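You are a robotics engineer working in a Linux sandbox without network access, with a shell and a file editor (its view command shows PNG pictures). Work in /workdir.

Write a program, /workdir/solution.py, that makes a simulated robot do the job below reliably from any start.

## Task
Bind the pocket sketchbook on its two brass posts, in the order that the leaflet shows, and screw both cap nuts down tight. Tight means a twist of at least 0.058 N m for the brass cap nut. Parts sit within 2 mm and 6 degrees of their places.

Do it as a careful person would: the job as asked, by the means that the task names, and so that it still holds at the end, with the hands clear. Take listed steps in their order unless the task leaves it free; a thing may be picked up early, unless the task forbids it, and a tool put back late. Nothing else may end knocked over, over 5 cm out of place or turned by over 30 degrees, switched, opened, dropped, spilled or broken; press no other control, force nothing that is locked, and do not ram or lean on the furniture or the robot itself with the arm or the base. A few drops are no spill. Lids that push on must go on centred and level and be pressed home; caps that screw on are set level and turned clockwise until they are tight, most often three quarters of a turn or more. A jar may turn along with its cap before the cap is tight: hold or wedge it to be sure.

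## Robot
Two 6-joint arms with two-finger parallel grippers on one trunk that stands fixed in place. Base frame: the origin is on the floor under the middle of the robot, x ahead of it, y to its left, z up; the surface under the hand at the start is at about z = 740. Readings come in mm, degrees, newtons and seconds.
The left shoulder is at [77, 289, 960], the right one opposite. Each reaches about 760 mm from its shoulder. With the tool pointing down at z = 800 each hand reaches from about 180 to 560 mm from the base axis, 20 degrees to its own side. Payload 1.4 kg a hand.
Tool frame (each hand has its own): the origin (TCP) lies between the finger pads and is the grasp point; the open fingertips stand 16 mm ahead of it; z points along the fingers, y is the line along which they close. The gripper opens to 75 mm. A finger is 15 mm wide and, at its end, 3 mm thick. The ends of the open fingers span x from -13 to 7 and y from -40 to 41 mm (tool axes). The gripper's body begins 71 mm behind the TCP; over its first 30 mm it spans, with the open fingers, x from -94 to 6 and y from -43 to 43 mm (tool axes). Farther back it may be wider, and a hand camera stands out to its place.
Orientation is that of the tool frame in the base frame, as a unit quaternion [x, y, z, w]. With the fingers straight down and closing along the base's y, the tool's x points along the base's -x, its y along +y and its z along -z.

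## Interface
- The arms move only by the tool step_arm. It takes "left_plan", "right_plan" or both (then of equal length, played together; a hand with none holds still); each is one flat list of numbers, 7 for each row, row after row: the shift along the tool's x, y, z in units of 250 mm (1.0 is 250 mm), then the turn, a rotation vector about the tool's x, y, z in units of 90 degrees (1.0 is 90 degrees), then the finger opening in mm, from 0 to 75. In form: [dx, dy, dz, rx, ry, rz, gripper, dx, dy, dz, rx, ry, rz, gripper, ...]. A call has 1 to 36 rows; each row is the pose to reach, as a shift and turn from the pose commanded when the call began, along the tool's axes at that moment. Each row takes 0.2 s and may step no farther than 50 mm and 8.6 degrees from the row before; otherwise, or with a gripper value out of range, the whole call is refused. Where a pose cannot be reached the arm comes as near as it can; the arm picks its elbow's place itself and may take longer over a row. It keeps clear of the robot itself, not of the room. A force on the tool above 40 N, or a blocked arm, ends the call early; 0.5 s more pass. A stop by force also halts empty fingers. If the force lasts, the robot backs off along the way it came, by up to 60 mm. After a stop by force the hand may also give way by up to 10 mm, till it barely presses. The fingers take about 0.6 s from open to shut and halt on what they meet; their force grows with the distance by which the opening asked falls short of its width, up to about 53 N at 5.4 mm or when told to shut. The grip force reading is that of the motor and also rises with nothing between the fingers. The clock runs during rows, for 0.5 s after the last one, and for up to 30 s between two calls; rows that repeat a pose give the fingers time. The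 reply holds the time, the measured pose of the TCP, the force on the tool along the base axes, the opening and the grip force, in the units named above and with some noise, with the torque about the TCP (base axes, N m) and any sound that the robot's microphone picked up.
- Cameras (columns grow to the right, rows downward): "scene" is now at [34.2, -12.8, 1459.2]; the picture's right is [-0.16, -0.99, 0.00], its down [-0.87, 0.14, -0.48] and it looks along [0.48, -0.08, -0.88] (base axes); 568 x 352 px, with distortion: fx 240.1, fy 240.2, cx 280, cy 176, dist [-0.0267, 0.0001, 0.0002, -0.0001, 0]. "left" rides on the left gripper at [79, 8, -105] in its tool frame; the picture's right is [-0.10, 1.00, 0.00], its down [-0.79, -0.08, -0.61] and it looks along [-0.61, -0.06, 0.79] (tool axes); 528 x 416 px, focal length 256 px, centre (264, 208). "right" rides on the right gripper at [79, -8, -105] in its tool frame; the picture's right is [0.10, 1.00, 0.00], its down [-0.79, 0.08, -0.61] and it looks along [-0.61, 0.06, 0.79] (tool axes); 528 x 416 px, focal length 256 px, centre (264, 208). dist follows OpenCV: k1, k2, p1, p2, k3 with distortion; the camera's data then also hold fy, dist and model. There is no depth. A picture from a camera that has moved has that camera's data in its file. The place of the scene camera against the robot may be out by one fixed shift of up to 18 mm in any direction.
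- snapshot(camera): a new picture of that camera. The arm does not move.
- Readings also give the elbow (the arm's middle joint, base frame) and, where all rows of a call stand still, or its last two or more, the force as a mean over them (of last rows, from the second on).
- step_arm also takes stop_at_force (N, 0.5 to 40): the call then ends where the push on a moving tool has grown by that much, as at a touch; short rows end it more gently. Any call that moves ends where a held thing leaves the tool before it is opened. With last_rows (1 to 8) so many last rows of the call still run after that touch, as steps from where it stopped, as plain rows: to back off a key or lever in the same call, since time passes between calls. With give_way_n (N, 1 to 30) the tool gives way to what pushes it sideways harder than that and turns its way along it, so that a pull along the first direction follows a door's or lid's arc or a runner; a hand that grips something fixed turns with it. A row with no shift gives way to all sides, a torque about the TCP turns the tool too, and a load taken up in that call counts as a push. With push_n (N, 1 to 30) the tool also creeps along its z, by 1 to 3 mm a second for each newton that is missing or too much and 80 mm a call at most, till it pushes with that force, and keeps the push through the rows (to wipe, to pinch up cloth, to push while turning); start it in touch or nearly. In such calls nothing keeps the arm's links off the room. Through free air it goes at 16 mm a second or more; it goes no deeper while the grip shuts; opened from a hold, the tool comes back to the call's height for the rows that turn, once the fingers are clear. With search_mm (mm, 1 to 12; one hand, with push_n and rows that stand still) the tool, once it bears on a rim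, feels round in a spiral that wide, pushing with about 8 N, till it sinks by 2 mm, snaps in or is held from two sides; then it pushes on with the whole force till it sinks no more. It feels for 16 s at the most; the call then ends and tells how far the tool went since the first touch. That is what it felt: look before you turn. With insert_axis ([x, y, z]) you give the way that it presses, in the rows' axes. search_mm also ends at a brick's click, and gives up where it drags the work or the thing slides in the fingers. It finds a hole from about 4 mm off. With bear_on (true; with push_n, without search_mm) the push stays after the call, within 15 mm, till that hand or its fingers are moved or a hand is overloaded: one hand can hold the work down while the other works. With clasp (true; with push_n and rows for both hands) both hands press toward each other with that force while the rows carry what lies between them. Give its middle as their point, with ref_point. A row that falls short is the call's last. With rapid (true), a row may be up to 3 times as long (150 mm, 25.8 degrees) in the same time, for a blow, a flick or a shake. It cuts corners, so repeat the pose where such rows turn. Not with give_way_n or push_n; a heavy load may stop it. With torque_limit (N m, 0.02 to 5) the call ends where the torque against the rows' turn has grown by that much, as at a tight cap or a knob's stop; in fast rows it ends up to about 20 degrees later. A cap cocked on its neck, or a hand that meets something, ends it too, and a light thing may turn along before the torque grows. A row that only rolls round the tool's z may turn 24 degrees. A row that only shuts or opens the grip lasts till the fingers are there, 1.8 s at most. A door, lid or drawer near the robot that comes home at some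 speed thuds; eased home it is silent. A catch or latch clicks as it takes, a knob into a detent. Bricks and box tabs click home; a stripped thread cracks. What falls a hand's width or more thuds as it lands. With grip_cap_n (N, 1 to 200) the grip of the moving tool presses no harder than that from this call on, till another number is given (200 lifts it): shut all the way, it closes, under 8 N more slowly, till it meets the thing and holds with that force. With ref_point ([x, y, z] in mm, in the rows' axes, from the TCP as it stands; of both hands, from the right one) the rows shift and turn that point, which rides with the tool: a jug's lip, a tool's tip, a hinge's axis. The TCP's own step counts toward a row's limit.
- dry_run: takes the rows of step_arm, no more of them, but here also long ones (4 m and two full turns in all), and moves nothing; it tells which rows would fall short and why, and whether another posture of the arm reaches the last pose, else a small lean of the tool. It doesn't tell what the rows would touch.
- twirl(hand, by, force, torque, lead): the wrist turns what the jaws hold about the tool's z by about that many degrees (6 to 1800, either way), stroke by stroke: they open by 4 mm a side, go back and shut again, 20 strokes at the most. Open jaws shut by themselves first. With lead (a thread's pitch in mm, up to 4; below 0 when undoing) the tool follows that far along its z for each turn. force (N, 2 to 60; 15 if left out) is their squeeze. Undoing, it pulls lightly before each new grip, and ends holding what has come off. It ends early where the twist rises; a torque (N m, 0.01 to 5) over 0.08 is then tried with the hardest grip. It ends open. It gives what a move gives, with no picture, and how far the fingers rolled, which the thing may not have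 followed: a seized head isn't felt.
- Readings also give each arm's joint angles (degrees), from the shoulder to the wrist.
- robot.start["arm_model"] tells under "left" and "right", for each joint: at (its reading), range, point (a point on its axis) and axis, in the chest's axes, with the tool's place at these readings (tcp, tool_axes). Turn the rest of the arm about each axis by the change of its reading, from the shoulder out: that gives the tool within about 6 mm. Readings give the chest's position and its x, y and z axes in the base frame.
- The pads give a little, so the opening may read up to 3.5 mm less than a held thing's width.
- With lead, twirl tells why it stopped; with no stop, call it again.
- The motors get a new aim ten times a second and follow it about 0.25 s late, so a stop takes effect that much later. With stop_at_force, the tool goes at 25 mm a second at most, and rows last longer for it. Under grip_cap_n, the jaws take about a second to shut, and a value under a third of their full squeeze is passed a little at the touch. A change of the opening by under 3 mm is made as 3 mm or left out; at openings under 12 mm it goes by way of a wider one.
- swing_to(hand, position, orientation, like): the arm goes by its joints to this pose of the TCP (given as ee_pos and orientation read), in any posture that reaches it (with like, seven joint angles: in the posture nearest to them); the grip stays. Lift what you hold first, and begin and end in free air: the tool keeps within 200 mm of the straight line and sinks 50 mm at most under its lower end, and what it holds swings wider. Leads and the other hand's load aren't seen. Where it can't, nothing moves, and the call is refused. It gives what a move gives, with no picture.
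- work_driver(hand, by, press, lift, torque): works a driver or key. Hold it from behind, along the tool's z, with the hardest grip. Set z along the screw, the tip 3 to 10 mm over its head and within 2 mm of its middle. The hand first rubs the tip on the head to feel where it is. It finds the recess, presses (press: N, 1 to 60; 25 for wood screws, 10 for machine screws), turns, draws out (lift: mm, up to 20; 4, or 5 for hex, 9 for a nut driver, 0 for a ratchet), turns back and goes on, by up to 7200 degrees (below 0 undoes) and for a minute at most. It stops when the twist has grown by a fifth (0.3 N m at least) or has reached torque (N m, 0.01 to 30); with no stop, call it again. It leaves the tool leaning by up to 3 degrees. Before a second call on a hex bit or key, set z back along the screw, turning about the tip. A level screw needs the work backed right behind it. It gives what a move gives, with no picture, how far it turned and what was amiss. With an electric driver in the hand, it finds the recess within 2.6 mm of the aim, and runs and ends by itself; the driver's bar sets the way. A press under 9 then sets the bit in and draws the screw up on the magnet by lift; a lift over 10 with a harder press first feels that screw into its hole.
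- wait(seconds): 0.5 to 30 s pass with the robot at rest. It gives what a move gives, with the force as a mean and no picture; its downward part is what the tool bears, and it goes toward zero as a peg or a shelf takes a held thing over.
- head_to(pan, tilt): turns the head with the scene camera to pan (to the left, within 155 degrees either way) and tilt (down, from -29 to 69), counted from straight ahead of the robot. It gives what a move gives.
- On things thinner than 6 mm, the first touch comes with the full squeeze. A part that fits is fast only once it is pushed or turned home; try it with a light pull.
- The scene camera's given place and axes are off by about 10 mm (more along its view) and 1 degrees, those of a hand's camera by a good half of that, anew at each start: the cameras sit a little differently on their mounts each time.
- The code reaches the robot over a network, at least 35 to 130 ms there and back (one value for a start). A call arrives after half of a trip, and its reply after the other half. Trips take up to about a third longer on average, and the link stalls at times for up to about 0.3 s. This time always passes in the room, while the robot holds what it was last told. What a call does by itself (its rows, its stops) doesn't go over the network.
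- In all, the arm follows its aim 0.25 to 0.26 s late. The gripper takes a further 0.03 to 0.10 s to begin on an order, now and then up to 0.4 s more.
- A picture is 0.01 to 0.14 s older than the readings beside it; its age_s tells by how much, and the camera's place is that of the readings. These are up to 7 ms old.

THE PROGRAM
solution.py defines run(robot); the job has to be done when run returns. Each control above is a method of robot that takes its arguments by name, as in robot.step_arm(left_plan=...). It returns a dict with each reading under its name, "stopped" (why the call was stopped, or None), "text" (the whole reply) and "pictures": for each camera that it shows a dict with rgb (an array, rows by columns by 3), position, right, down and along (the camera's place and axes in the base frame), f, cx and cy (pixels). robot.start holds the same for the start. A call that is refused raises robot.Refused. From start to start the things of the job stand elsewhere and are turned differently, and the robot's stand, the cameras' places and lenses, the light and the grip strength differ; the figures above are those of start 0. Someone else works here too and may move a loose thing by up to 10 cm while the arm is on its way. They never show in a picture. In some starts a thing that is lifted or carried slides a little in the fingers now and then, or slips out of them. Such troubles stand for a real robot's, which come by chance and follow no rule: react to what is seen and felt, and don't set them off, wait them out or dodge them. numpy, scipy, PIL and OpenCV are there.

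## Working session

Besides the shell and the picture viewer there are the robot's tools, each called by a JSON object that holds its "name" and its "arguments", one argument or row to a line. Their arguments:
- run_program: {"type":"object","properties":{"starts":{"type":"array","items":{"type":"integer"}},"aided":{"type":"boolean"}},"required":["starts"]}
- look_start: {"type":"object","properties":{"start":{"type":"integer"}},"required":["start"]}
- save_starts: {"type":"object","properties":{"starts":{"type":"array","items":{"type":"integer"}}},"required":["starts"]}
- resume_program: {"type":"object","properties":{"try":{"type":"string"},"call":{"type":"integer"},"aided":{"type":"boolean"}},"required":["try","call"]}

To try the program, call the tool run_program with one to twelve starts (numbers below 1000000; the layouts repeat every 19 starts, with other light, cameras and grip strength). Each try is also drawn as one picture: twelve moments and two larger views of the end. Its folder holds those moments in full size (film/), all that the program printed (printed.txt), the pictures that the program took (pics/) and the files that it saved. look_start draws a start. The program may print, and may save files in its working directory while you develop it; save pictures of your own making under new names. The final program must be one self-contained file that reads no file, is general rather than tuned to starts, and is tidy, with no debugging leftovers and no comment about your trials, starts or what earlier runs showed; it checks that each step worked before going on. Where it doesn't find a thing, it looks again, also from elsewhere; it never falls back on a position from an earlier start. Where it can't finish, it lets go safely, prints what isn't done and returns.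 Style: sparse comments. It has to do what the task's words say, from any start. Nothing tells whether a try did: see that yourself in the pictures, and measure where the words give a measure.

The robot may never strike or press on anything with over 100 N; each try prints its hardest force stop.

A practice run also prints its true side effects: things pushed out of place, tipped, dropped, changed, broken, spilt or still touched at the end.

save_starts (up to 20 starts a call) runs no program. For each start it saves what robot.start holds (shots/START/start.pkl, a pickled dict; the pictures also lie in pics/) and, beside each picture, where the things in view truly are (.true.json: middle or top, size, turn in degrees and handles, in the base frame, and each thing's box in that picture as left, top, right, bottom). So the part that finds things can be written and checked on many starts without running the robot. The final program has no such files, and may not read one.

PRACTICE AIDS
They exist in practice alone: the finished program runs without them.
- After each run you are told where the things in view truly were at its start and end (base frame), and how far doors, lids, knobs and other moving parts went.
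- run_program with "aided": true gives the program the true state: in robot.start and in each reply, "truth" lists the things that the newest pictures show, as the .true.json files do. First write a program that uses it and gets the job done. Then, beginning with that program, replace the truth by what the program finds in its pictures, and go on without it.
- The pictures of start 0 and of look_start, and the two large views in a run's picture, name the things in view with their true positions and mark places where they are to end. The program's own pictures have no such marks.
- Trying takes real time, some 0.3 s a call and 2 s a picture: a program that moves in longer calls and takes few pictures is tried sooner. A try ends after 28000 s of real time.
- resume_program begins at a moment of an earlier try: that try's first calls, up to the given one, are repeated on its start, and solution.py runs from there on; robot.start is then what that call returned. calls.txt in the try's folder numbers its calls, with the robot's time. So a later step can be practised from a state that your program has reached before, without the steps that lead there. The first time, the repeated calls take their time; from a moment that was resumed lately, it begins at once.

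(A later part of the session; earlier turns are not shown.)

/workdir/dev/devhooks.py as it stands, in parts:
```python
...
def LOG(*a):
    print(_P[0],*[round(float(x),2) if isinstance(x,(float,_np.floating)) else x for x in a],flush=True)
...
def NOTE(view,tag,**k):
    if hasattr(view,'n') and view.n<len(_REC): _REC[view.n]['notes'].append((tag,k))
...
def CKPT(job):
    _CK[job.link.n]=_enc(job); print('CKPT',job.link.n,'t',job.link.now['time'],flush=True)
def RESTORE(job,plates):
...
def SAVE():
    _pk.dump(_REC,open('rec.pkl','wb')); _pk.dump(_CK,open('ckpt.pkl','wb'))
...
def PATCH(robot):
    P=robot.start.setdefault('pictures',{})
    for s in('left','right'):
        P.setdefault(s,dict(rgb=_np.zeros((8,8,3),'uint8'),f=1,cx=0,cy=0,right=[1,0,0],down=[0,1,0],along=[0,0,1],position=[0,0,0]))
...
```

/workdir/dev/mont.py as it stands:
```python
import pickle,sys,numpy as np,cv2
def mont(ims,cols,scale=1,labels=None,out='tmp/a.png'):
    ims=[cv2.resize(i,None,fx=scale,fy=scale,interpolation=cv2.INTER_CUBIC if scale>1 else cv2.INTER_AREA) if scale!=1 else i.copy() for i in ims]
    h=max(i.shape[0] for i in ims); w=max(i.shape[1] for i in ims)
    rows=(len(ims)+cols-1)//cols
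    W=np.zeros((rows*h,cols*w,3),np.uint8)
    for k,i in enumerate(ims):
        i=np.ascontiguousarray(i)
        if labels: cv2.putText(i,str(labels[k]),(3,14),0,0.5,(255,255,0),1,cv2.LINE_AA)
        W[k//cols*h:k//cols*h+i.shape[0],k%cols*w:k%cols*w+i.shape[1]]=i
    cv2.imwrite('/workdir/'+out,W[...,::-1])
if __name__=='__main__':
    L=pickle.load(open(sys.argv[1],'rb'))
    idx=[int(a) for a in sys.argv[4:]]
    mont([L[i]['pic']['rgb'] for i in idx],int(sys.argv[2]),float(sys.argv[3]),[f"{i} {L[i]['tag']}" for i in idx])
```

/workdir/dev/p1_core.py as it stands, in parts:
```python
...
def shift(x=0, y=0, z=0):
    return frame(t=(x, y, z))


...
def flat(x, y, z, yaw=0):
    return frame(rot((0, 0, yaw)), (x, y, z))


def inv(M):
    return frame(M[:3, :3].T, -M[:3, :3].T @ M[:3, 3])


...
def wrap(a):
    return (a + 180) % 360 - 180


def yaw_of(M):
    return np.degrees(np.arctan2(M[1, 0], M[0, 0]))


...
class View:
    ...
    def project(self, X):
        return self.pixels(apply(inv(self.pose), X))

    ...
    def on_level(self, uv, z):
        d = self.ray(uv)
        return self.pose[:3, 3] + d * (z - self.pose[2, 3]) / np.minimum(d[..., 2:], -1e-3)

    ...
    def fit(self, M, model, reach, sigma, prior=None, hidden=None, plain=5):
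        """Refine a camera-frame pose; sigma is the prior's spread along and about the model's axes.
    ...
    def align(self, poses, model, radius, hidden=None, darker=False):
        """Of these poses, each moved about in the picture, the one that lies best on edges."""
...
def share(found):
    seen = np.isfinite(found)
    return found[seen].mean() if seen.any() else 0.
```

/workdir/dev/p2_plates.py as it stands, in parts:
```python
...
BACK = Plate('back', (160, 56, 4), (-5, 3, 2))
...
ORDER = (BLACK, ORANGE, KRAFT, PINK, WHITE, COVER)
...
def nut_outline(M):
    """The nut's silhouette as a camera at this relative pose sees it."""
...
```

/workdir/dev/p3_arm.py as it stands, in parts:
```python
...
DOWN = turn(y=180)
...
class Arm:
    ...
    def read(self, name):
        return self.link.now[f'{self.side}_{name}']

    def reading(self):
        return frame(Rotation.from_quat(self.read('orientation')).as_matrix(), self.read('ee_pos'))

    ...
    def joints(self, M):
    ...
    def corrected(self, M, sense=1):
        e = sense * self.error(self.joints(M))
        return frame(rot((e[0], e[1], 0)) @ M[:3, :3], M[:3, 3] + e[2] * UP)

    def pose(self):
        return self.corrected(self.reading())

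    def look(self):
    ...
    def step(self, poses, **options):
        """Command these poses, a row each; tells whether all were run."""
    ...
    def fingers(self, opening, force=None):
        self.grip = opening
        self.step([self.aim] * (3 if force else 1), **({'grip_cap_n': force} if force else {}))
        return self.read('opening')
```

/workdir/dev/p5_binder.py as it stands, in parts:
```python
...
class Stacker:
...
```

```bash
cd /workdir; cat dev/p5_binder.py
```

```text
from p4_table import *  # dev
# ---------------------------------------------------------------- stacking

STATIONS = ((270, 320, 950, 0, 0), (350, 300, 950, 0, 16), (330, 40, 930, 0, 16), (260, 60, 950, 0, 0))
MORE_STATIONS = ((330, 220, 900, -25, 8), (330, 380, 900, 0, 8), (400, 130, 900, -35, 20), (250, 200, 900, -20, 0))
BOOK_PLACE = flat(350, 0, TABLE + BACK.thick, 10)
CARRY, PLATE_FORCE = 828., 32.
PLAY = np.array([.5, .5, 0, 0, 0, 1.7])


def tip_drop(lean):
    """How far the fingertips reach under the TCP."""
    return max(FINGER[[0, 1, 4]] @ (np.sin(np.radians(lean)), 0, np.cos(np.radians(lean))))


def grasp(plate, x, yaw, lean, below):
    """Tool pose in the plate's frame, with the fingertips this far below its underside."""
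    return hand_pose(x, 0, tip_drop(lean) - plate.thick - below, yaw, lean)


class Stacker:
    def __init__(self, robot):
        self.link, self.table = Link(robot), Table()
        self.arms = [Arm(self.link, side) for side in ('left', 'right')]

    def other(self, arm):
        return self.arms[arm is self.arms[0]]

    def rise(self, arm):
        here = arm.pose()
        if here[2, 3] < CARRY - 5:
            arm.go(self.reachable(arm, shift(z=CARRY - here[2, 3]) @ here), 20, 10)

    @staticmethod
    def reachable(arm, M):
        """This pose, drawn toward the shoulder if it is out of reach."""
        inward = unit((arm.base - M[:3, 3]) * (1, 1, 0))
        return next((N for N in (shift(*d * inward) @ M for d in range(0, 90, 10)) if arm.joints(N)[2] > 14), M)

    def park(self, arm):
        home = hand_pose(230, arm.sign * 400, 930)
        if norm((home - arm.pose())[:3, 3]) > 20:
            self.rise(arm)
            arm.go(home, within=12)

    def travel(self, arm, goal, within=4.):
        """Go to a pose over the tops of the things, with the other arm out of the way."""
        if norm((goal - self.other(arm).pose())[:2, 3]) < 330 and not self.other(arm).holding_down:
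            self.park(self.other(arm))
        here = arm.pose()
        if norm((goal - here)[:2, 3]) > 25 or abs(wrap(yaw_of(goal) - yaw_of(here))) > 12:
            self.rise(arm)
            if goal[2, 3] < CARRY - 5:
                arm.go(self.reachable(arm, shift(z=CARRY - goal[2, 3]) @ goal), within=10)
        arm.go(goal, within=within)

    def survey(self):
        """Look the table over from above till every part is found."""
        table = self.table
        table.seen, table.spots = [], []
        for stations in (STATIONS, MORE_STATIONS):
            for arm in self.arms:
                self.park(self.other(arm))
                arm.grip = 75.
                for x, y, z, yaw, lean in stations:
                    self.travel(arm, hand_pose(x, arm.sign * y, z, arm.sign * yaw, lean), 10)
                    view = arm.look()
                    if not arm.calibrated:
                        view = arm.calibrate(view)
                    if arm.calibrated:
                        table.absorb(arm, view)
            if table.resolve() and all(arm.calibrated for arm in self.arms):
                return
        raise Trouble('not all the parts were found')

    def see(self, arm, plate, radius):
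        """Measure a plate that lies in view; gives its pose as this arm has to take it."""
        table = self.table
        guess = table.book() if plate in table.stack else table.places[plate]
        view = arm.look()
        quality, M, way = settle(view, plate, guess, radius)
        if quality < .75:
            found = spot(view, plate, apply(guess, (plate.mid, 0, 0)), 130, leaning=True)
            quality, M, way = max(found[:1] + [(quality, M, way)], key=lambda f: f[0])
        NOTE(view, 'see', M=M, rows=plate.model)  # dev
        LOG('see', plate.name, quality, way, twist(inv(guess) @ view.pose @ M))  # dev
        if quality < .6:
            raise Trouble(f'the {plate.name} is not where it was')
        W = view.pose @ M
        rest = table.rest(plate, W)
        if quality > .75 and tilt_of(W) < 4.5 and abs(apply(W, (plate.mid, 0, 0))[2] - rest) < 7:
            arm.level_by(view, (M, rest))
        table.put(plate, view.pose @ M)
        return view.pose @ M

    def check_load(self, arm, view, radius=0):
        """Measure how the plate sits in the fingers."""
        plate = arm.load
        if arm.read('opening') < plate.width - 6:
            raise Trouble(f'the {plate.name} has slipped out')
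        M, found = view.fit(arm.held, plate.model, 4, (2, 2, 2, 2, 3, 1))
        if radius or share(found) < .8:
            tries = [(M, found)]
            for pitch in (0, -6, 6, -14, 14):
                pivot = shift(*apply(inv(arm.held) @ inv(arm.eye), (0, 0, 10)))
                poses = [arm.held @ pivot @ turn(y=pitch + d) @ inv(pivot) @ shift(x) for d in (-2, 2) for x in (-5, 0, 5)]
                tries.append(view.fit(view.align(poses, plate.model[::2], 10), plate.model, 4, (3, 3, 3, 3, 4, 1.5)))
                if share(tries[-1][1]) > .85:
                    break
            M, found = max(tries, key=lambda t: share(t[1]))
        NOTE(view, 'held', M=M, rows=plate.model, found=found)  # dev
        if radius or share(found) < .85 or norm(twist(inv(arm.held) @ M)) > .8: LOG('held', share(found), twist(inv(arm.held) @ M))  # dev
        if share(found) < .55:
            raise Trouble(f'the {plate.name} does not sit right in the fingers')
        arm.held = M

    def pick(self, arm, plate, G):
        """Take a plate by its long edges; gives False if it lies elsewhere than planned."""
        W = planned = self.table.places[plate]
        top = self.table.stack[-1] if plate is BACK else plate
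        lift = shift(z=self.table.height() - W[2, 3] if plate is BACK else 0)
        arm.grip = 75.
        for back, radius in ((75, 24), (30, 8)):
            self.travel(arm, self.reachable(arm, W @ lift @ G @ shift(z=-back)))
            W = self.see(arm, top, radius) @ inv(lift)
            moved = twist(inv(planned) @ W)
            if norm(moved[:2]) > 30 or abs(moved[5]) > 10:
                return False
        arm.go(W @ G @ shift(z=-12), 15, 3)
        arm.move(W @ G, 4)
        LOG('down', twist(inv(W @ G) @ arm.pose()), arm.read('wrist_force'))  # dev
        width = arm.fingers(0., PLATE_FORCE)
        LOG('width', width, arm.read('finger_force'))  # dev
        if abs(width - plate.width) > 4:
            raise Trouble(f'the fingers missed the {plate.name}')
        arm.load, arm.held = plate, inv(arm.pose() @ arm.eye) @ W
        arm.go(self.reachable(arm, shift(z=25) @ arm.pose()), 8, 8)
        if top is plate:
            self.check_load(arm, arm.look(), 10)
        return True

    def let_go(self, arm):
        arm.fingers(75.)
        arm.load = None
        arm.go(arm.pose() @ shift(z=-45), 10, 8)

    def set_down(self, arm, W):
        """Lay the load flat at this pose."""
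        plate = arm.load
        G = arm.eye @ arm.held
        self.travel(arm, self.reachable(arm, shift(z=25) @ W @ inv(G)))
        if plate is not BACK or len(self.table.stack) == 1:
            self.check_load(arm, arm.look())
        G = arm.eye @ arm.held
        arm.move(shift(z=max(0, self.tips_below(arm) - 1.5)) @ W @ inv(G), 5)
        self.let_go(arm)
        self.table.places[plate] = W

    @staticmethod
    def tips_below(arm):
        """How far the fingertips reach under the load."""
        return -apply(inv(arm.eye @ arm.held), FINGER[[0, 4]])[:, 2].min() - arm.load.thick

    # Grips and places

    def grips(self, plate, xs, yaws, leans):
        """The workable grips on a plate where it lies: (cost, arm, tool pose in the plate's frame)."""
        W = self.table.places[plate]
        relief = grown(self.table.relief(plate)[0], 4)
        bottom = W[2, 3] - plate.thick
        below = 3.5 if bottom > RIBS - 2 else 1.
        out = []
        for x in xs:
            blocked = max(0, under(relief, apply(W, [(x + dx, y, 0) for dx in (-8, 8) for y in (-40, 40)])).max() - bottom)
            for yaw in yaws:
                for lean in leans:
                    G = grasp(plate, x, yaw, lean, below)
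                    for arm in self.arms:
                        room = min(arm.room(W @ G), arm.room(W @ G @ shift(z=-30)))
                        if room > 2:
                            out.append((min(blocked, 8) + 3 * ramp(room, 12, 2) + abs(lean - 6) / 8, arm, G))
        return sorted(out, key=lambda g: g[0])

    def threading_room(self, arm, W, G):
        return min(arm.room(W @ G), arm.room(self.table.book() @ shift(z=50) @ G))

    def free_places(self, plate):
        """Level poses with flat, empty ground under the plate and the fingers."""
        relief, known = self.table.relief(plate)
        high, low = grown(relief, 12), -grown(-relief, 4)
        ground = np.array([(x, y, 0) for x in np.linspace(-80, 90, 15) for y in np.linspace(-36, 36, 7)])
        middles = np.array([(x, y, 0) for x in range(220, 600, 15) for y in range(-480, 481, 15)], float)
        middles = middles[under(known, middles) > 0]
        out = []
        for yaw in range(-180, 180, 10):
            points = middles[:, None] + ground @ rot((0, 0, yaw)).T
            z = under(high, points).max(1)
            free = (z <= BOARD) & (z == under(low, points).min(1)) & under(known, points).all(1)
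            out += [flat(x, y, floor + plate.thick, yaw) @ shift(-plate.mid) for (x, y, _), floor in zip(middles[free], z[free])]
        return out

    def relocate(self, plate, badness):
        """Lay a plate down in the best place that one grip allows."""
        balance = 50 if plate is BACK else plate.mid
        grips = [(cost + abs(G[0, 3] - balance) / 20, arm, G)
                 for cost, arm, G in self.grips(plate, (30, 50, 70, 90, 110, 135), (0, 180), range(-26, 31, 8))]
        grips = sorted(grips, key=lambda g: g[0])[:40]
        best = (np.inf,)
        for bad, W in sorted(((badness(W), W) for W in self.free_places(plate)), key=lambda p: p[0]):
            for cost, arm, G in grips:
                if bad + cost >= best[0]:
                    break
                if arm.room(W @ G) > 6:
                    best = bad + cost, arm, G, W
        if len(best) == 1:
            raise Trouble(f'the {plate.name} cannot be reached')
        _, arm, G, W = best
        LOG('relocate', plate.name, best[0], arm.side, G[0, 3], twist(G @ DOWN)[3:], 'to', W[:3, 3], yaw_of(W))  # dev
        if self.pick(arm, plate, G):
            self.set_down(arm, W)
            self.see(arm, self.table.stack[-1] if plate is BACK else plate, 16)

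    @staticmethod
    def book_badness(W):
        miss = twist(inv(BOOK_PLACE) @ W)
        return norm(miss[:2]) / 10 + abs(miss[5]) / 3

    def turning_badness(self, W):
        """How ill a plate at this pose can be taken from the side of its holes."""
        room = max(arm.room(W @ hand_pose(30, 0, 8, 0, 12)) for arm in self.arms)
        return max(0, 22 - room) / 2 + norm(W[:2, 3] - (380, 0)) / 400

    # Threading

    def find_book(self, arm, view, hidden, radius):
        """Fit the top of the stack and the posts to a picture; gives its pose as this arm has to take it."""
        table = self.table
        top, height = table.stack[-1], POST_TOP - table.height()
        layers = -np.cumsum([plate.thick for plate in table.stack[::-1]])
        near = top.outline[top.outline[:, 0] < 70]
        guess = inv(view.pose) @ table.book()
        marks = np.vstack([near[::2], posts(height)(guess)] + [line((-HOLE_IN, -24, z), (-HOLE_IN, 24, z), (-1, 0, 0), 6) for z in layers])

        def model(M):
            return np.vstack([top.outline, posts(height)(M)])

        tries = []
        for yaw in (0, -4, 4, -8, 8)[:5 if radius > 10 else 1]:
            M = view.align([guess @ shift(z=z) @ turn(z=yaw) for z in (-6, 0, 6)], marks, radius, hidden)
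            M, found = view.fit(M, model, 4, (4, 4, 4, 1.5, 1.5, 3), hidden=hidden, plain=3)
            tries.append((.6 * share(found[:len(top.outline)]) + .4 * share(found[len(top.outline):]), M, found))
            if tries[-1][0] > .88:
                break
        quality, M, found = max(tries, key=lambda t: t[0])
        NOTE(view, 'book', M=M, rows=model(M), found=found)  # dev
        LOG('book', quality, len(tries), twist(inv(guess) @ M))  # dev
        if quality < .6:
            raise Trouble('the book is not where it was')
        arm.level_by(view, (M, table.height()))
        table.put(top, view.pose @ M)
        return view.pose @ M

    def thread(self, arm):
        """Lower the held plate over both posts and lay it on the stack."""
        table, plate = self.table, arm.load
        top, height = table.stack[-1], POST_TOP - table.height()
        book, seat = table.book(), np.eye(4)

        def over(gap, x=0):
            return book @ shift(x, 0, height + gap + plate.thick) @ inv(arm.eye @ arm.held)

        def look():
            view = arm.look()
            self.check_load(arm, view)
            return view, view.cover(view.hidden.copy(), apply(arm.held, plate.box), 2)

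        def track():
            nonlocal book
            view, hidden = look()
            M = inv(view.pose) @ book @ seat
            hide_posts(view, M, height, hidden)
            spread = (1.2, 1.5, .5, .15, .15, .5)
            fits = [view.fit(M, top.outline, 4, spread, hidden=hidden, plain=3)]
            if share(fits[0][1]) < .92:
                fits += [view.fit(M @ shift(*d), top.outline, 4, spread, hidden=hidden, plain=3)
                         for d in ((0, -2.5), (0, 2.5), (-1.5, -2), (1.5, -2), (-1.5, 2), (1.5, 2))]
            M, found = max(fits, key=lambda f: np.nansum(f[1]) - 2 * np.sum(f[1] == 0))
            NOTE(view, 'top', M=M, rows=top.outline, found=found)  # dev
            LOG('track', share(found), int(np.isfinite(found).sum()), twist(inv(book @ seat) @ view.pose @ M)[[0, 1, 2, 5]], 'E', twist(inv(M @ inv(seat) @ shift(z=height + plate.thick)) @ arm.held), arm.read('wrist_force'))  # dev
            book = view.pose @ M @ inv(seat)
            return twist(inv(book @ shift(z=height + plate.thick)) @ view.pose @ arm.held)

        self.travel(arm, over(45, 8))
        view, hidden = look()
        book = self.find_book(arm, view, hidden, 30)
        for _ in range(5):
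            arm.stroke(over(8, 15))
            view, hidden = look()
            book = self.find_book(arm, view, hidden, 8)
            M = inv(view.pose) @ book
            T = view.fit(M, top.outline, 2.5, (1, 1, .2, .1, .1, 1), hidden=hide_posts(view, M, height, hidden.copy()), plain=3)[0]
            P = view.fit(T, posts(height), 2.5, (.4, .4, .05, .05, .05, 1.2), hidden=hidden, plain=3)[0]
            seat = untwist(np.clip(twist(inv(P) @ T), -PLAY, PLAY))
            book = view.pose @ T @ inv(seat)
            for k in range(6):
                arm.stroke(over(4.5))
                miss = track()
                if norm(miss[:2]) + .3 * abs(miss[5]) < (1.2 if k else .5) and abs(miss[2] - 4.5) < 2 and norm(miss[3:5]) < 1.5:
                    break
            arm.plunge(over(4.5), 10.5)
            gap = track()[2]
            if gap < -2.5:
                break
            arm.go(shift(z=12) @ arm.pose(), 5, 8)
        else:
            raise Trouble(f'the {plate.name} does not go over the posts')
        rest = max(self.tips_below(arm), 0) + 4 - height
        if gap > rest + 1:
            arm.plunge(over(gap), gap - rest)
        LOG('release', self.tips_below(arm), twist(inv(over(rest)) @ arm.pose()), arm.read('wrist_force'))  # dev
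        table.put(top, book)
        self.let_go(arm)
        table.stack.append(plate)
        del table.places[plate]
        view = arm.look()
        self.find_book(arm, view, view.hidden, 24)

    def stack_next(self):
        """One step toward the next layer."""
        plate = self.table.loose()[0]
        if self.book_badness(self.table.places[BACK]) > 6:
            return self.relocate(BACK, self.book_badness)
        W = self.table.places[plate]
        grips = [g for g in self.grips(plate, (30,), (0,), (12, 19, 26)) if self.threading_room(g[1], W, g[2]) > 4]
        if not grips:
            return self.relocate(plate, self.turning_badness)
        _, arm, G = grips[0]
        if self.pick(arm, plate, G):
            self.thread(arm)
```

```bash
cd /workdir; cat dev/devhooks.py dev/build.py dev/rec.py dev/x_stack.py dev/x_nut5.py dev/x_nut6.py dev/x_nut1.py dev/x_nut2.py; ls runs/023_start2 runs/023_start2/film; cat runs/023_start2/printed.txt; tail -20 runs/023_start2/calls.txt
```

```text
import pickle as _pk, builtins as _b
import numpy as _np
_np.set_printoptions(suppress=True,linewidth=220,precision=2)
_REC=[]; _P=['']
def LOG(*a):
    print(_P[0],*[round(float(x),2) if isinstance(x,(float,_np.floating)) else x for x in a],flush=True)
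def REC(arm,view):
    import cv2
    _REC.append(dict(side=arm.side,jpg=cv2.imencode('.png',view.rgb.astype('uint8'))[1],f=view.f,centre=view.centre,given=view.given,pose=view.pose,tool=view.tool,eye=arm.eye,hidden=_np.packbits(view.hidden),opening=arm.read('opening'),notes=[]))
    view.n=len(_REC)-1
    _P[0]='p%d c%d'%(view.n,getattr(arm.link,'n',0))
def NOTE(view,tag,**k):
    if hasattr(view,'n') and view.n<len(_REC): _REC[view.n]['notes'].append((tag,k))
_CK={}; _STATE=None
def _enc(job):
    t=job.table; nm=lambda p:p and getattr(p,'name',p)
    T={k:v for k,v in vars(t).items() if k not in('seen','spots')}
    T['stack']=[p.name for p in t.stack]; T['places']={p.name:W for p,W in t.places.items()}
    A=[{k:(nm(v) if k=='load' else v) for k,v in vars(a).items() if k!='link'} for a in job.arms]
    J={k:v for k,v in vars(job).items() if k not in('link','table','arms')}
    return _pk.dumps((T,A,J,job.link.n))
def CKPT(job):
    _CK[job.link.n]=_enc(job); print('CKPT',job.link.n,'t',job.link.now['time'],flush=True)
def RESTORE(job,plates):
    if not _STATE: return False
    import base64
    T,A,J,n=_pk.loads(base64.b64decode(_STATE)); P={p.name:p for p in plates}
    T['stack']=[P[k] for k in T['stack']]; T['places']={P[k]:W for k,W in T['places'].items()}
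    vars(job.table).update(T); vars(job).update(J); job.link.n=n
    for a,d in zip(job.arms,A):
        d['load']=P.get(d['load'],d['load']); vars(a).update(d)
    return True
def SAVE():
    _pk.dump(_REC,open('rec.pkl','wb')); _pk.dump(_CK,open('ckpt.pkl','wb'))
_b.CKPT,_b.RESTORE=CKPT,RESTORE
_b.LOG,_b.REC,_b.NOTE,_b.SAVE=LOG,REC,NOTE,SAVE
def PATCH(robot):
    P=robot.start.setdefault('pictures',{})
    for s in('left','right'):
        P.setdefault(s,dict(rgb=_np.zeros((8,8,3),'uint8'),f=1,cx=0,cy=0,right=[1,0,0],down=[0,1,0],along=[0,0,1],position=[0,0,0]))
_b.PATCH=PATCH
import sys,re,glob
final='final' in sys.argv
extra=[a for a in sys.argv[1:] if a.endswith('.py')]
out=[]
for f in sorted(glob.glob('/workdir/dev/p[0-9]_*.py'))+extra:
    L=[l for l in open(f).read().split('\n') if not re.match(r'from p\d_\w+ import',l) and not (final and l.rstrip().endswith('# dev'))]
    out.append('\n'.join(L).strip('\n'))
s='\n\n\n'.join(out)+'\n'
if not final: s=open('/workdir/dev/devhooks.py').read()+s.replace("        reply = getattr(self.robot, name)(**args)\n","        self.n = getattr(self,'n',0)+1\n        reply = getattr(self.robot, name)(**args)\n")
for a in sys.argv[1:]:
    if '@' in a:
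        import pickle,base64
        r,c=a.split('@'); s=s.replace('_STATE=None','_STATE=%r'%base64.b64encode(pickle.load(open(f'/workdir/runs/{r}/ckpt.pkl','rb'))[int(c)]))
compile(s,'solution.py','exec')
open('/workdir/solution.py','w').write(s); print(len(s.split('\n')),'lines')
import sys; sys.path.insert(0,'/workdir/dev')
import devhooks,pickle,glob,importlib,os
for _f in sorted(glob.glob('/workdir/dev/p[0-9]_*.py')): globals().update({k:v for k,v in vars(importlib.import_module(os.path.basename(_f)[:-3])).items() if not k.startswith('__')})
from mont import mont
def load(run):
    d=f'/workdir/runs/{run}'
    return pickle.load(open(d+'/rec.pkl','rb'))
def mkview(r):
    g=r['given']; rgb=cv2.imdecode(r['jpg'],1)
    v=View(dict(rgb=rgb,f=r['f'],cx=r['centre'][0]+.5,cy=r['centre'][1]+.5,right=g[:3,0],down=g[:3,1],along=g[:3,2],position=g[:3,3]),r['pose'])
    v.hidden=np.unpackbits(r['hidden']).reshape(rgb.shape[:2]).copy(); v.tool=r['tool']; v.eye=r['eye']; v.notes=r['notes']
    return v
def draw(v,items=(),box=None,z=1,gamma=1,mask=False):
    x0,y0,x1,y1=box or (0,0,528,416)
    im=((v.rgb/255)**gamma*255).astype(np.uint8)
    if mask: im[cv2.morphologyEx(v.hidden,cv2.MORPH_GRADIENT,np.ones((2,2),np.uint8))>0]=(0,0,255)
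    im=cv2.resize(im[y0:y1,x0:x1],None,fx=z,fy=z,interpolation=cv2.INTER_CUBIC)
    for it in items:
        M,model=it[:2]; found=it[2] if len(it)>2 else None
        rows=model(M) if callable(model) else model
        uv=v.pixels(apply(M,rows[:,:3]))
        for i,u in enumerate(uv):
            c=(255,0,255) if found is None else (0,255,0) if found[i]==1 else (255,0,0) if found[i]==0 else None
            if c: cv2.circle(im,tuple((((u-[x0,y0]+.5)*z-.5)*4).round().astype(int).tolist()),3 if z>2 else 2,c,-1,cv2.LINE_AA,2)
    return im
if __name__=='__main__':
    R=load(sys.argv[1]); cols=int(sys.argv[2]); z=float(sys.argv[3]); a=sys.argv[4:]
    box=None
    if ',' in a[0]: box=[int(k) for k in a[0].split(',')]; a=a[1:]
    idx=[j for k in a for j in (range(int(k.split('-')[0]),int(k.split('-')[1])+1) if '-' in k else [int(k)])]
    ims=[]
    for i in idx:
        v=mkview(R[i]); ims.append(draw(v,[(k['M'],k['rows'],k.get('found')) for t,k in v.notes if 'rows' in k],box,z,.8))
    mont(ims,cols,1,idx)
def run(robot):
    PATCH(robot); job=Stacker(robot)
    try:
        if not RESTORE(job,(BACK,)+ORDER):
            job.survey()
        for i in range(14):
            CKPT(job)
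            if not job.table.loose(): break
            job.stack_next()
    finally: SAVE()
def nuts(r):
    return [(t['centre'],t['yaw']) for t in r.get('truth',[]) if ('nut' in t['name'] and t['centre'][2]>770) or 'back' in t['name'] or 'painted' in t['name']]
def run(robot):
    PATCH(robot); job=Stacker(robot)
    try:
        RESTORE(job,(BACK,)+ORDER)
        T=job.table; arm,hold=job.arms
        job.park(arm)
        T.places[BACK]=flat(316,-58,744,-82)@shift(-69)
        G=hand_pose(138,0,tip_drop(30)-38-.5,180,30); hold.grip=75.
        W=T.book()
        for back,r in((90,30),(50,8)):
            job.travel(hold,W@G@shift(z=-back)); W=job.see(hold,COVER,r)
        hold.go(W@G@shift(z=-12),15,3); hold.move(W@G,4)
        LOG('down',twist(inv(W@G)@hold.pose()),hold.read('wrist_force'))
        LOG('width',hold.fingers(0.,25)); hold.look(); LOG(nuts(job.link.now))
        hold.holding_down=True
        CKPT(job)
        for yaw in range(-110,71,20):
            s=''
            for side in(1,-1):
                P=apply(W,(0,17*side,6+11)); d=twist(inv(arm.aim)@arm.corrected(hand_pose(*P,yaw),-1))
                up=twist(inv(arm.aim)@arm.corrected(hand_pose(*(P+[0,60,60]),yaw),-1))
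                r=job.link.call('dry_run',left_plan=[float(v) for v in(*up[:3]/250,*up[3:]/90,26,*d[:3]/250,*d[3:]/90,26)])
                s+=' | '+r['text'].replace('\n',';')[:150]
            print(yaw,s)
    finally: SAVE()
def nuts(r):
    return [(t['centre'],t['yaw']) for t in r.get('truth',[]) if ('nut' in t['name'] and t['centre'][2]>770) or 'back' in t['name'] or 'painted' in t['name']]
def run(robot):
    PATCH(robot); job=Stacker(robot)
    try:
        RESTORE(job,(BACK,)+ORDER)
        T=job.table; arm,hold=job.arms
        P=np.array([324,5,784.]); arm.grip=28.
        def at(yaw,dz=0): return flat(*P,yaw)@shift(z=dz)@DOWN@shift(0,0,-10.5)
        def sweep(a,b,dz=0,step=7,**o):
            n=int(abs(b-a)/step)+1
            return arm.step([arm.corrected(at(y,dz),-1) for y in list(np.linspace(a,b,n+1)[1:])+[b]],**o)
        def see():
            nonlocal P
            v=arm.look(); M=inv(v.pose)@flat(*P)
            M=v.align([M],nut_outline(M),18)
            M,f=v.fit(M,nut_outline,3,(3,3,1,.3,.3,.1),plain=3)
            NOTE(v,'nut',M=M,rows=nut_outline(M),found=f)
            P=v.on_level(v.project((v.pose@M)[:3,3]),784)
            LOG(share(f),'in tool',(arm.eye@M)[:3,3],'world',(v.pose@M)[:3,3],nuts(job.link.now))
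        def tq(n=6):
            L=[]
            for k in range(n):
                arm.step([arm.aim]); L.append(np.r_[arm.read('torque'),arm.read('wrist_force')])
            m=np.mean(L,0); off=arm.reading()[:3,:3]@arm.wrist
            return 'tz %.3f roll %.3f lag %.2f'%(m[2],m[2]-np.cross(off,m[3:])[2]/1000,(arm.joints(arm.aim)-arm.joints(arm.reading()))[5]),m[3:]
        job.travel(arm,at(10,35)); see()
        arm.go(at(10,15)); see(); arm.stroke(at(10),.5); see()
        CKPT(job)
        for a in range(10,-100,-20):
            if not sweep(a,a-20): break
        LOG('got to',a-20,arm.read('wrist_force'),hold.read('wrist_force'))
        b=wrap(yaw_of(arm.pose())+180)
        sweep(b,30); sweep(30,0); LOG('free',*tq())
        for force in (6,10,14,20,28,40):
            sweep(0,30); arm.fingers(0.,force)
            for a in (30,20,10):
                sweep(a,a-10,step=4); LOG(force,arm.read('finger_force'),arm.read('opening'),*tq(), job.link.now.get('sound'))
            arm.fingers(28.); see()
            CKPT(job)
    finally: SAVE()
def run(robot):
    PATCH(robot); job=Stacker(robot)
    try:
        RESTORE(job,(BACK,)+ORDER)
        T=job.table
        for arm,N in zip(job.arms,sorted(T.nuts[:2],key=lambda N:-N[1,3])):
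            X=N[:3,3]; arm.grip=45.
            for h in (70,30,14):
                job.travel(arm,hand_pose(*X[:2],X[2]+11+h))
                v=arm.look()
                sp=[s for s in brass_spots(v) if norm((s[1]-X)[:2])<25]
                if sp: X=np.r_[v.on_level(v.project(sp[0][1]),752)[:2],752]
                M=inv(v.pose)@flat(*X)
                M=v.align([M],nut_outline(M),8)
                M,f=v.fit(M,nut_outline,3,(3,3,3,.5,.5,.1),plain=3)
                NOTE(v,'nut',M=M,rows=nut_outline(M),found=f)
                W=v.pose@M; LOG('nut',share(f),W[:3,3],X)
                X=np.r_[v.on_level(v.project(W[:3,3]),752)[:2],752]
            arm.stroke(hand_pose(*X[:2],X[2]+11),.6)
            arm.look()
            LOG('down',arm.pose()[:3,3]-X,arm.read('wrist_force'))
            LOG('width',arm.fingers(0.,25))
            arm.look()
            arm.go(shift(z=30)@arm.pose(),8)
            arm.look()
        CKPT(job)
    finally: SAVE()
def show(r):
    print({k:v for k,v in r.items() if k not in('pictures','truth','text') and not any(s in k for s in('elbow','joint','chest','head','orient'))})
def nuts(r):
    return [(t['centre'],t['yaw'],t['tilt']) for t in r.get('truth',[]) if 'nut' in t['name'] or 'back' in t['name']]
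def run(robot):
    PATCH(robot); job=Stacker(robot)
    try:
        RESTORE(job,(BACK,)+ORDER)
        T=job.table; arm=job.arms[0]; job.park(job.arms[1])
        v=arm.look()
        M=inv(arm.eye)@shift(1.7,0,11.6)@DOWN
        M=v.align([M],nut_outline(M),6)
        M,f=v.fit(M,nut_outline,3,(3,1,.3,.3,.3,.1),plain=3)
        NOTE(v,'nut',M=M,rows=nut_outline(M),found=f); H=arm.eye@M; LOG('held',share(f),H[:3,3])
        book=T.book(); yaw=-30
        def over(gap,x=0):
            P=apply(book,(x,POST_Y,POST_TOP-T.height()+gap+6))
            return flat(*P,yaw)@DOWN@shift(*-H[:3,3])
        job.travel(arm,over(35)); v=arm.look(); book=job.find_book(arm,v,v.cover(v.hidden.copy(),apply(M,NUT_SHAPE),2),24)
        for gap in (12,4,4):
            arm.stroke(over(gap)); v=arm.look(); book=job.find_book(arm,v,v.cover(v.hidden.copy(),apply(M,NUT_SHAPE),2),8)
            LOG('miss',twist(inv(over(gap))@arm.pose()))
        arm.plunge(over(4),10)
        LOG('plunged',twist(inv(over(0))@arm.pose()),arm.read('wrist_force'))
        arm.look(); LOG(nuts(job.link.now))
        CKPT(job)
        for i in range(3):
            r=job.link.call('twirl',hand='left',by=720,force=15,torque=.07,lead=.7)
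            print(r['text']); 
            LOG('after',twist(inv(over(0))@arm.pose()),arm.read('wrist_force'))
            arm.look(); LOG(nuts(job.link.now))
    finally: SAVE()
runs/023_start2:
calls.txt
ckpt.pkl
film
film.png
pics
printed.txt
rec.pkl
solution.py

runs/023_start2/film:
00_681s.png
01_681s.png
02_681s.png
03_718s.png
04_718s.png
05_718s.png
06_718s.png
07_718s.png
08_718s.png
09_721s.png
10_721s.png
11_721s.png
p0 c433 1.0 in tool [ 2.51  3.83 46.52] world [321.67   7.48 782.51] [([317.0, -57.0, 762.0], -82.0), ([317.0, -57.0, 776.0], -82.0), ([324.0, 14.0, 784.0], -2.0)]
p1 c435 0.85 in tool [-1.12  0.45 26.94] world [321.38   7.   783.42] [([317.0, -57.0, 762.0], -82.0), ([317.0, -57.0, 776.0], -82.0), ([324.0, 14.0, 784.0], -2.0)]
p2 c437 0.83 in tool [-0.41  0.98 12.67] world [321.59   7.07 784.66] [([317.0, -57.0, 762.0], -82.0), ([317.0, -57.0, 776.0], -82.0), ([324.0, 14.0, 784.0], -2.0)]
CKPT 437 t 712.4
p2 c437   HALT stopped in row 4 (right hand): the held thing left the tool; the commanded pose is now the measured one
p2 c437 got to -110 [-1.6, -0.7, 0.7] [-0.5, -0.2, 1.7]
Traceback (most recent call last):
  File "solution.py", line 1265, in run
    sweep(b,30); sweep(30,0); LOG('free',*tq())
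    ~~~~~^^^^^^
  File "solution.py", line 1243, in sweep
    return arm.step([arm.corrected(at(y,dz),-1) for y in list(np.linspace(a,b,n+1)[1:])+[b]],**o)
           ~~~~~~~~^^^^^^^^^^^^^^^^^^^^^^^^^^^^^^^^^^^^^^^^^^^^^^^^^^^^^^^^^^^^^^^^^^^^^^^^^^^^^^
  File "solution.py", line 677, in step
    reply = self.link.call('step_arm', **{f'{self.side}_plan': [float(v) for v in plan]}, **options)
  File "solution.py", line 540, in call
    reply = getattr(self.robot, name)(**args)
Refused: row 1 steps farther than a row can; nothing moved
424 695.6 s step_arm
425 695.6 s snapshot
426 697.5 s step_arm
427 697.6 s snapshot
428 699.6 s step_arm
429 701.5 s step_arm
430 703.7 s step_arm
431 703.7 s snapshot
432 708.1 s step_arm
433 708.1 s snapshot
434 709.7 s step_arm
435 709.8 s snapshot
436 712.4 s step_arm
437 712.4 s snapshot
438 713.8 s step_arm
439 715.2 s step_arm
440 716.6 s step_arm
441 718.0 s step_arm
442 719.5 s step_arm
443 720.9 s step_arm
```

View /workdir/runs/023_start2/film.png

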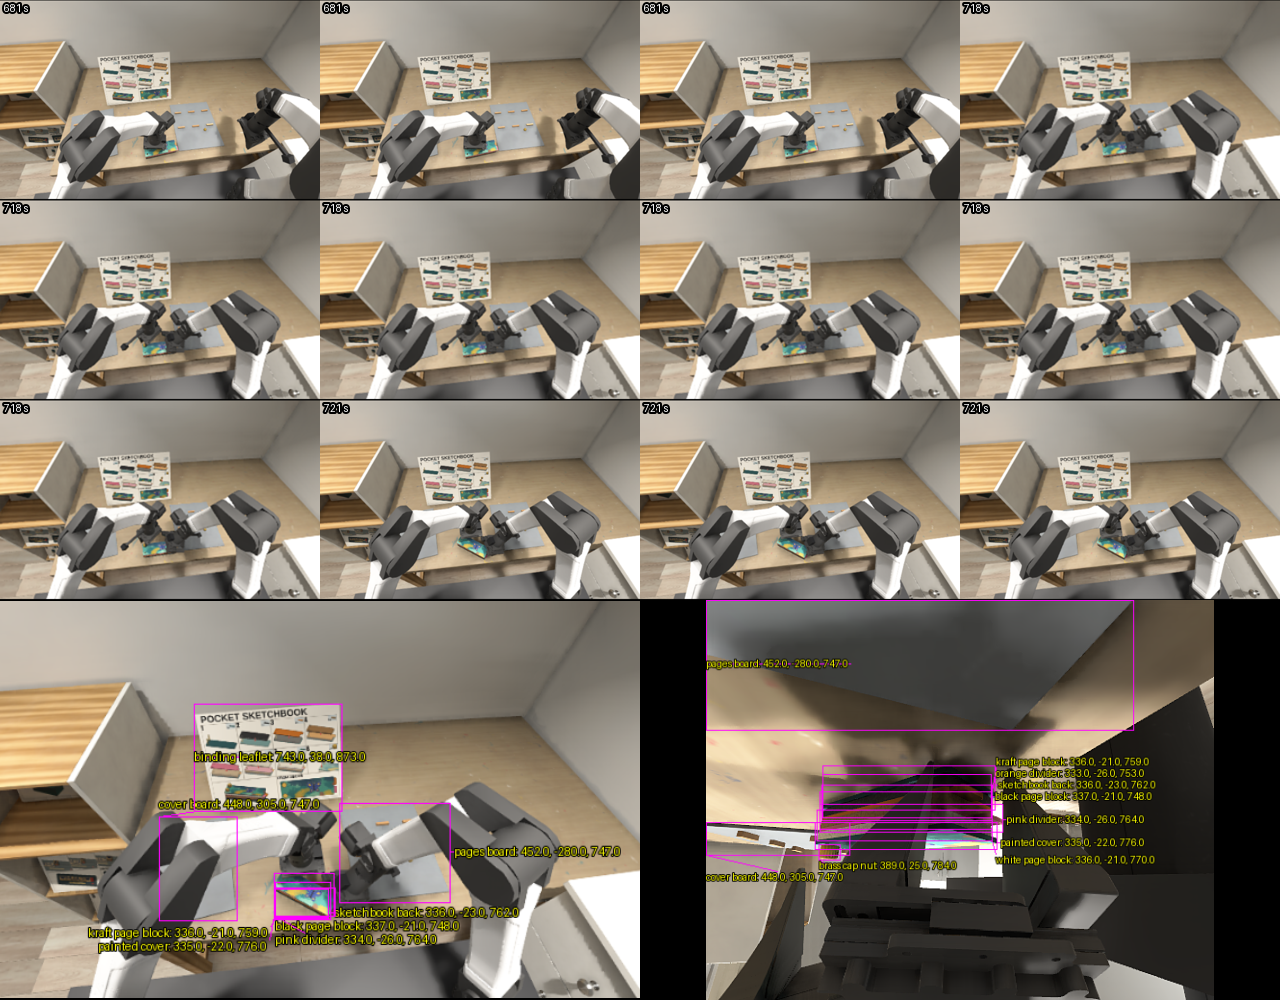

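```bash
cd /workdir; ls runs/023_start2/pics runs/022_start2/pics; cat runs/022_start2/printed.txt | cut -c1-260; python3 dev/rec.py 022_start2 2 1.3 0-2
```

```text
runs/022_start2/pics:
480_right.json
480_right.png
482_right.json
482_right.png
486_right.json
486_right.png

runs/023_start2/pics:
487_right.json
487_right.png
489_left.json
489_left.png
491_left.json
491_left.png
493_left.json
493_left.png
p0 c425 see painted cover 0.93 0.32 [-2.62  4.01  0.9  -1.32  0.38 -3.2 ]
p0 c425   level right [-0.23 -1.36] 0.33 had [-3.98 -0.91 -3.89]
p1 c427 see painted cover 0.94 0.28 [ 0.05 -2.82  1.67 -1.05  0.37  0.29]
p1 c427   level right [-0.27 -1.07] -0.61 had [-3.97 -1.39 -3.83]
p1 c427 down [ 0.29  1.55 -2.46 -0.1   0.21  0.44] [-1.1, -2.0, 5.6]
p1 c427 width 55.2
p2 c431 [([317.0, -57.0, 762.0], -82.0), ([317.0, -57.0, 776.0], -82.0), ([324.0, 14.0, 784.0], -2.0)]
CKPT 431 t 703.7
-110  | every row is in reach | every row is in reach
-90  | every row is in reach | every row is in reach
-70  | every row is in reach | every row is in reach
-50  | every row is in reach | every row is in reach
-30  | every row is in reach | every row is in reach
-10  | every row is in reach | every row is in reach
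10  | every row is in reach | every row is in reach
30  | every row is in reach | every row is in reach
50  | every row is in reach | every row is in reach
70  | every row is in reach | every row is in reach
```

View /workdir/tmp/a.png

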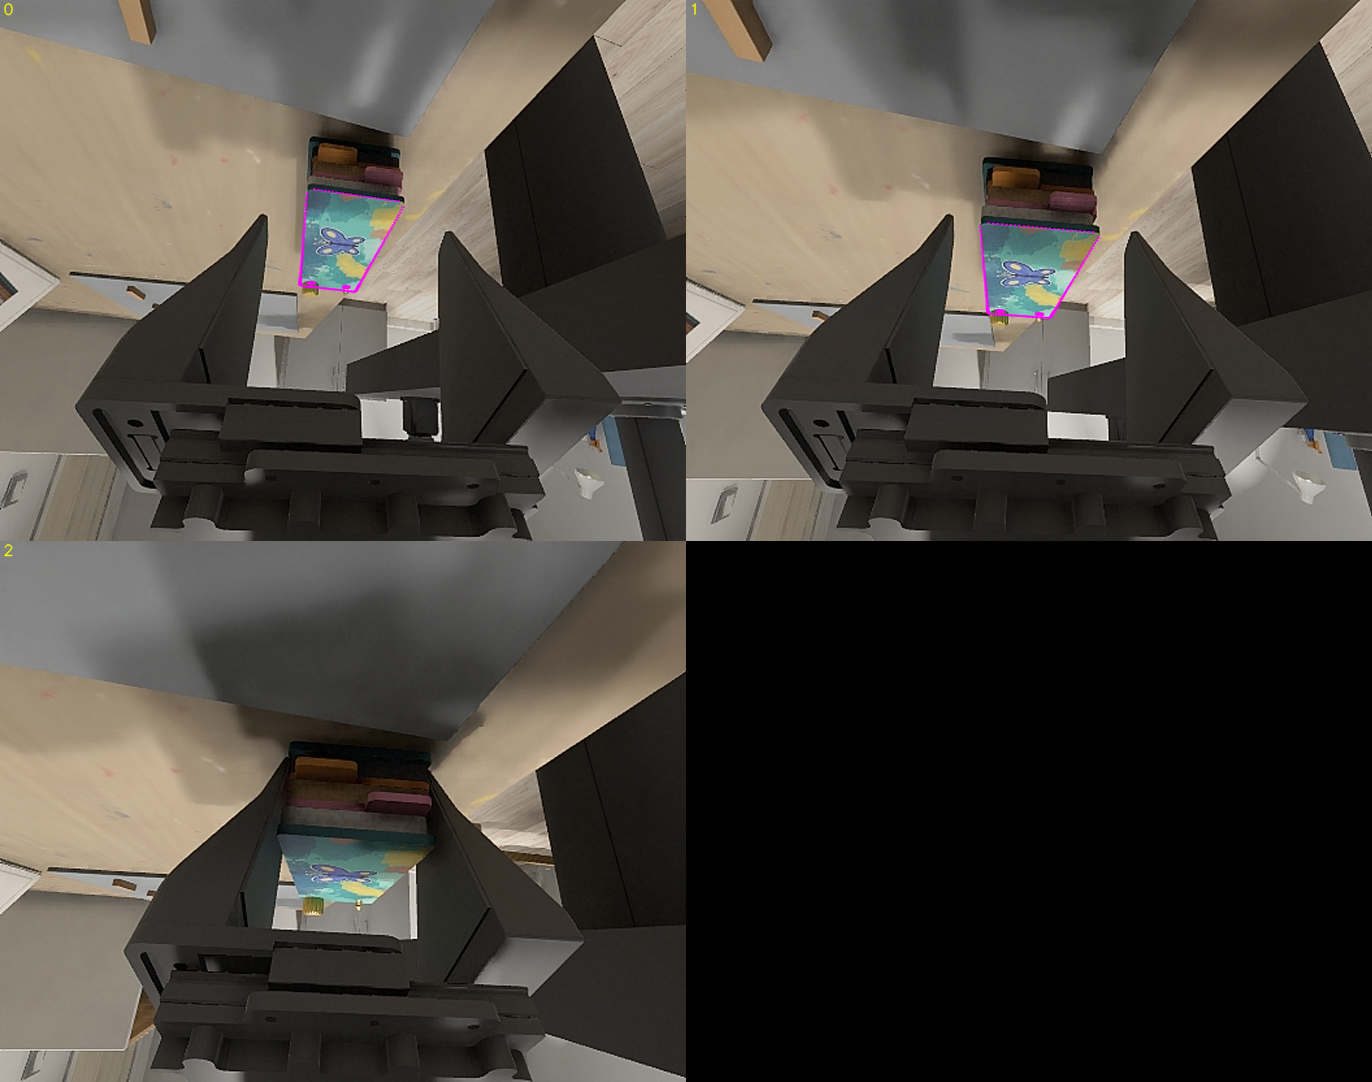

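```bash
cd /workdir; python3 - <<'E'
import sys; sys.path.insert(0,'dev')
import cv2,numpy as np
ims=[cv2.imread(f'runs/023_start2/pics/{n}.png') for n in('487_right','489_left','491_left','493_left')]
cv2.imwrite('tmp/b.png',np.vstack([np.hstack(ims[:2]),np.hstack(ims[2:])]))
E
```

```text
(no output)
```

View /workdir/tmp/b.png

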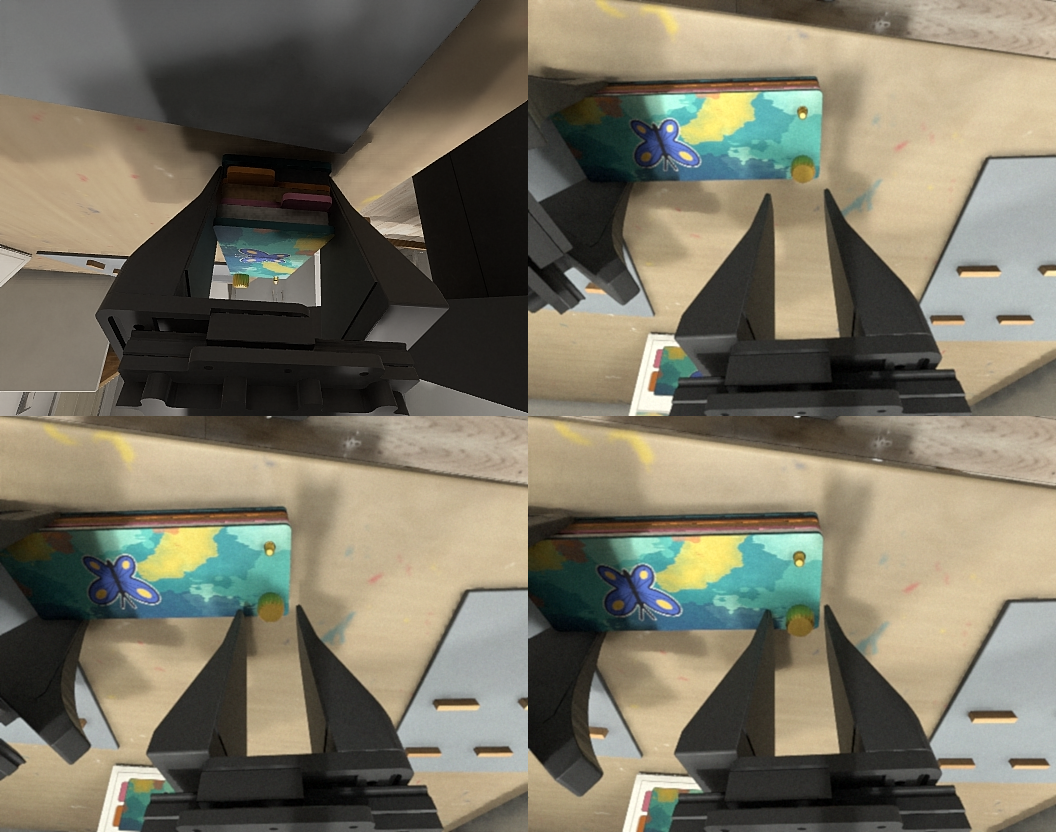

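```bash
cd /workdir; cat > dev/x_nut7.py <<'E'
def nuts(r):
    return [(t['centre'],t['yaw']) for t in r.get('truth',[]) if ('nut' in t['name'] and t['centre'][2]>770) or 'back' in t['name'] or 'painted' in t['name']]
def run(robot):
    PATCH(robot); job=Stacker(robot)
    try:
        RESTORE(job,(BACK,)+ORDER)
        T=job.table; arm,hold=job.arms
        P=np.array([321.6,7,784.]); arm.grip=28.; yaw=10
        def at(yaw,dz=0): return flat(*P,yaw)@shift(z=dz)@DOWN@shift(0,0,-10.5)
        def sweep(b,dz=0,step=7,**o):
            for k in range(8):
                a=wrap(yaw_of(arm.corrected(arm.aim))+180)
                n=int(abs(b-a)/step)+1
                if arm.step([arm.corrected(at(y,dz),-1) for y in list(np.linspace(a,b,n+1)[1:])+[b]],**o): return True
                LOG('   holder',hold.read('opening'),hold.read('finger_force'),hold.read('wrist_force'),hold.read('ee_pos'),'yaw',wrap(yaw_of(arm.pose())+180))
                if 'left the tool' not in arm.halt: return False
        def see():
            nonlocal P
            v=arm.look(); M=inv(v.pose)@flat(*P)
            M=v.align([M],nut_outline(M),18)
            M,f=v.fit(M,nut_outline,3,(3,3,1,.3,.3,.1),plain=3)
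            NOTE(v,'nut',M=M,rows=nut_outline(M),found=f)
            P=v.on_level(v.project((v.pose@M)[:3,3]),784)
            LOG(share(f),'in tool',(arm.eye@M)[:3,3],nuts(job.link.now))
        def tq(n=8):
            L=[]
            for k in range(n):
                arm.step([arm.aim]); L.append(np.r_[arm.read('torque'),arm.read('wrist_force')])
            m=np.mean(L,0); off=arm.reading()[:3,:3]@arm.wrist
            return 'tz %.3f roll %.3f lag %.2f'%(m[2],m[2]-np.cross(off,m[3:])[2]/1000,(arm.joints(arm.aim)-arm.joints(arm.reading()))[5]),m[3:]
        sweep(-10); hold.look(); LOG(hold.read('opening'),nuts(job.link.now))
        sweep(50); sweep(40,step=3); LOG('free',*tq()); see()
        for lim in (.03,.05,.07,.1,.14,.2,.3):
            sweep(40); arm.fingers(0.,53)
            sweep(0,step=2,torque_limit=lim); LOG(lim,'yaw',wrap(yaw_of(arm.pose())+180),arm.read('torque'),job.link.now.get('sound'),job.link.now['text'][:120].replace('\n',';'))
            LOG(arm.read('finger_force'),arm.read('opening'),*tq())
            arm.fingers(28.); see()
            CKPT(job)
    finally: SAVE()
E
python3 dev/build.py dev/x_nut7.py 023_start2@437
```

```text
1271 lines
```

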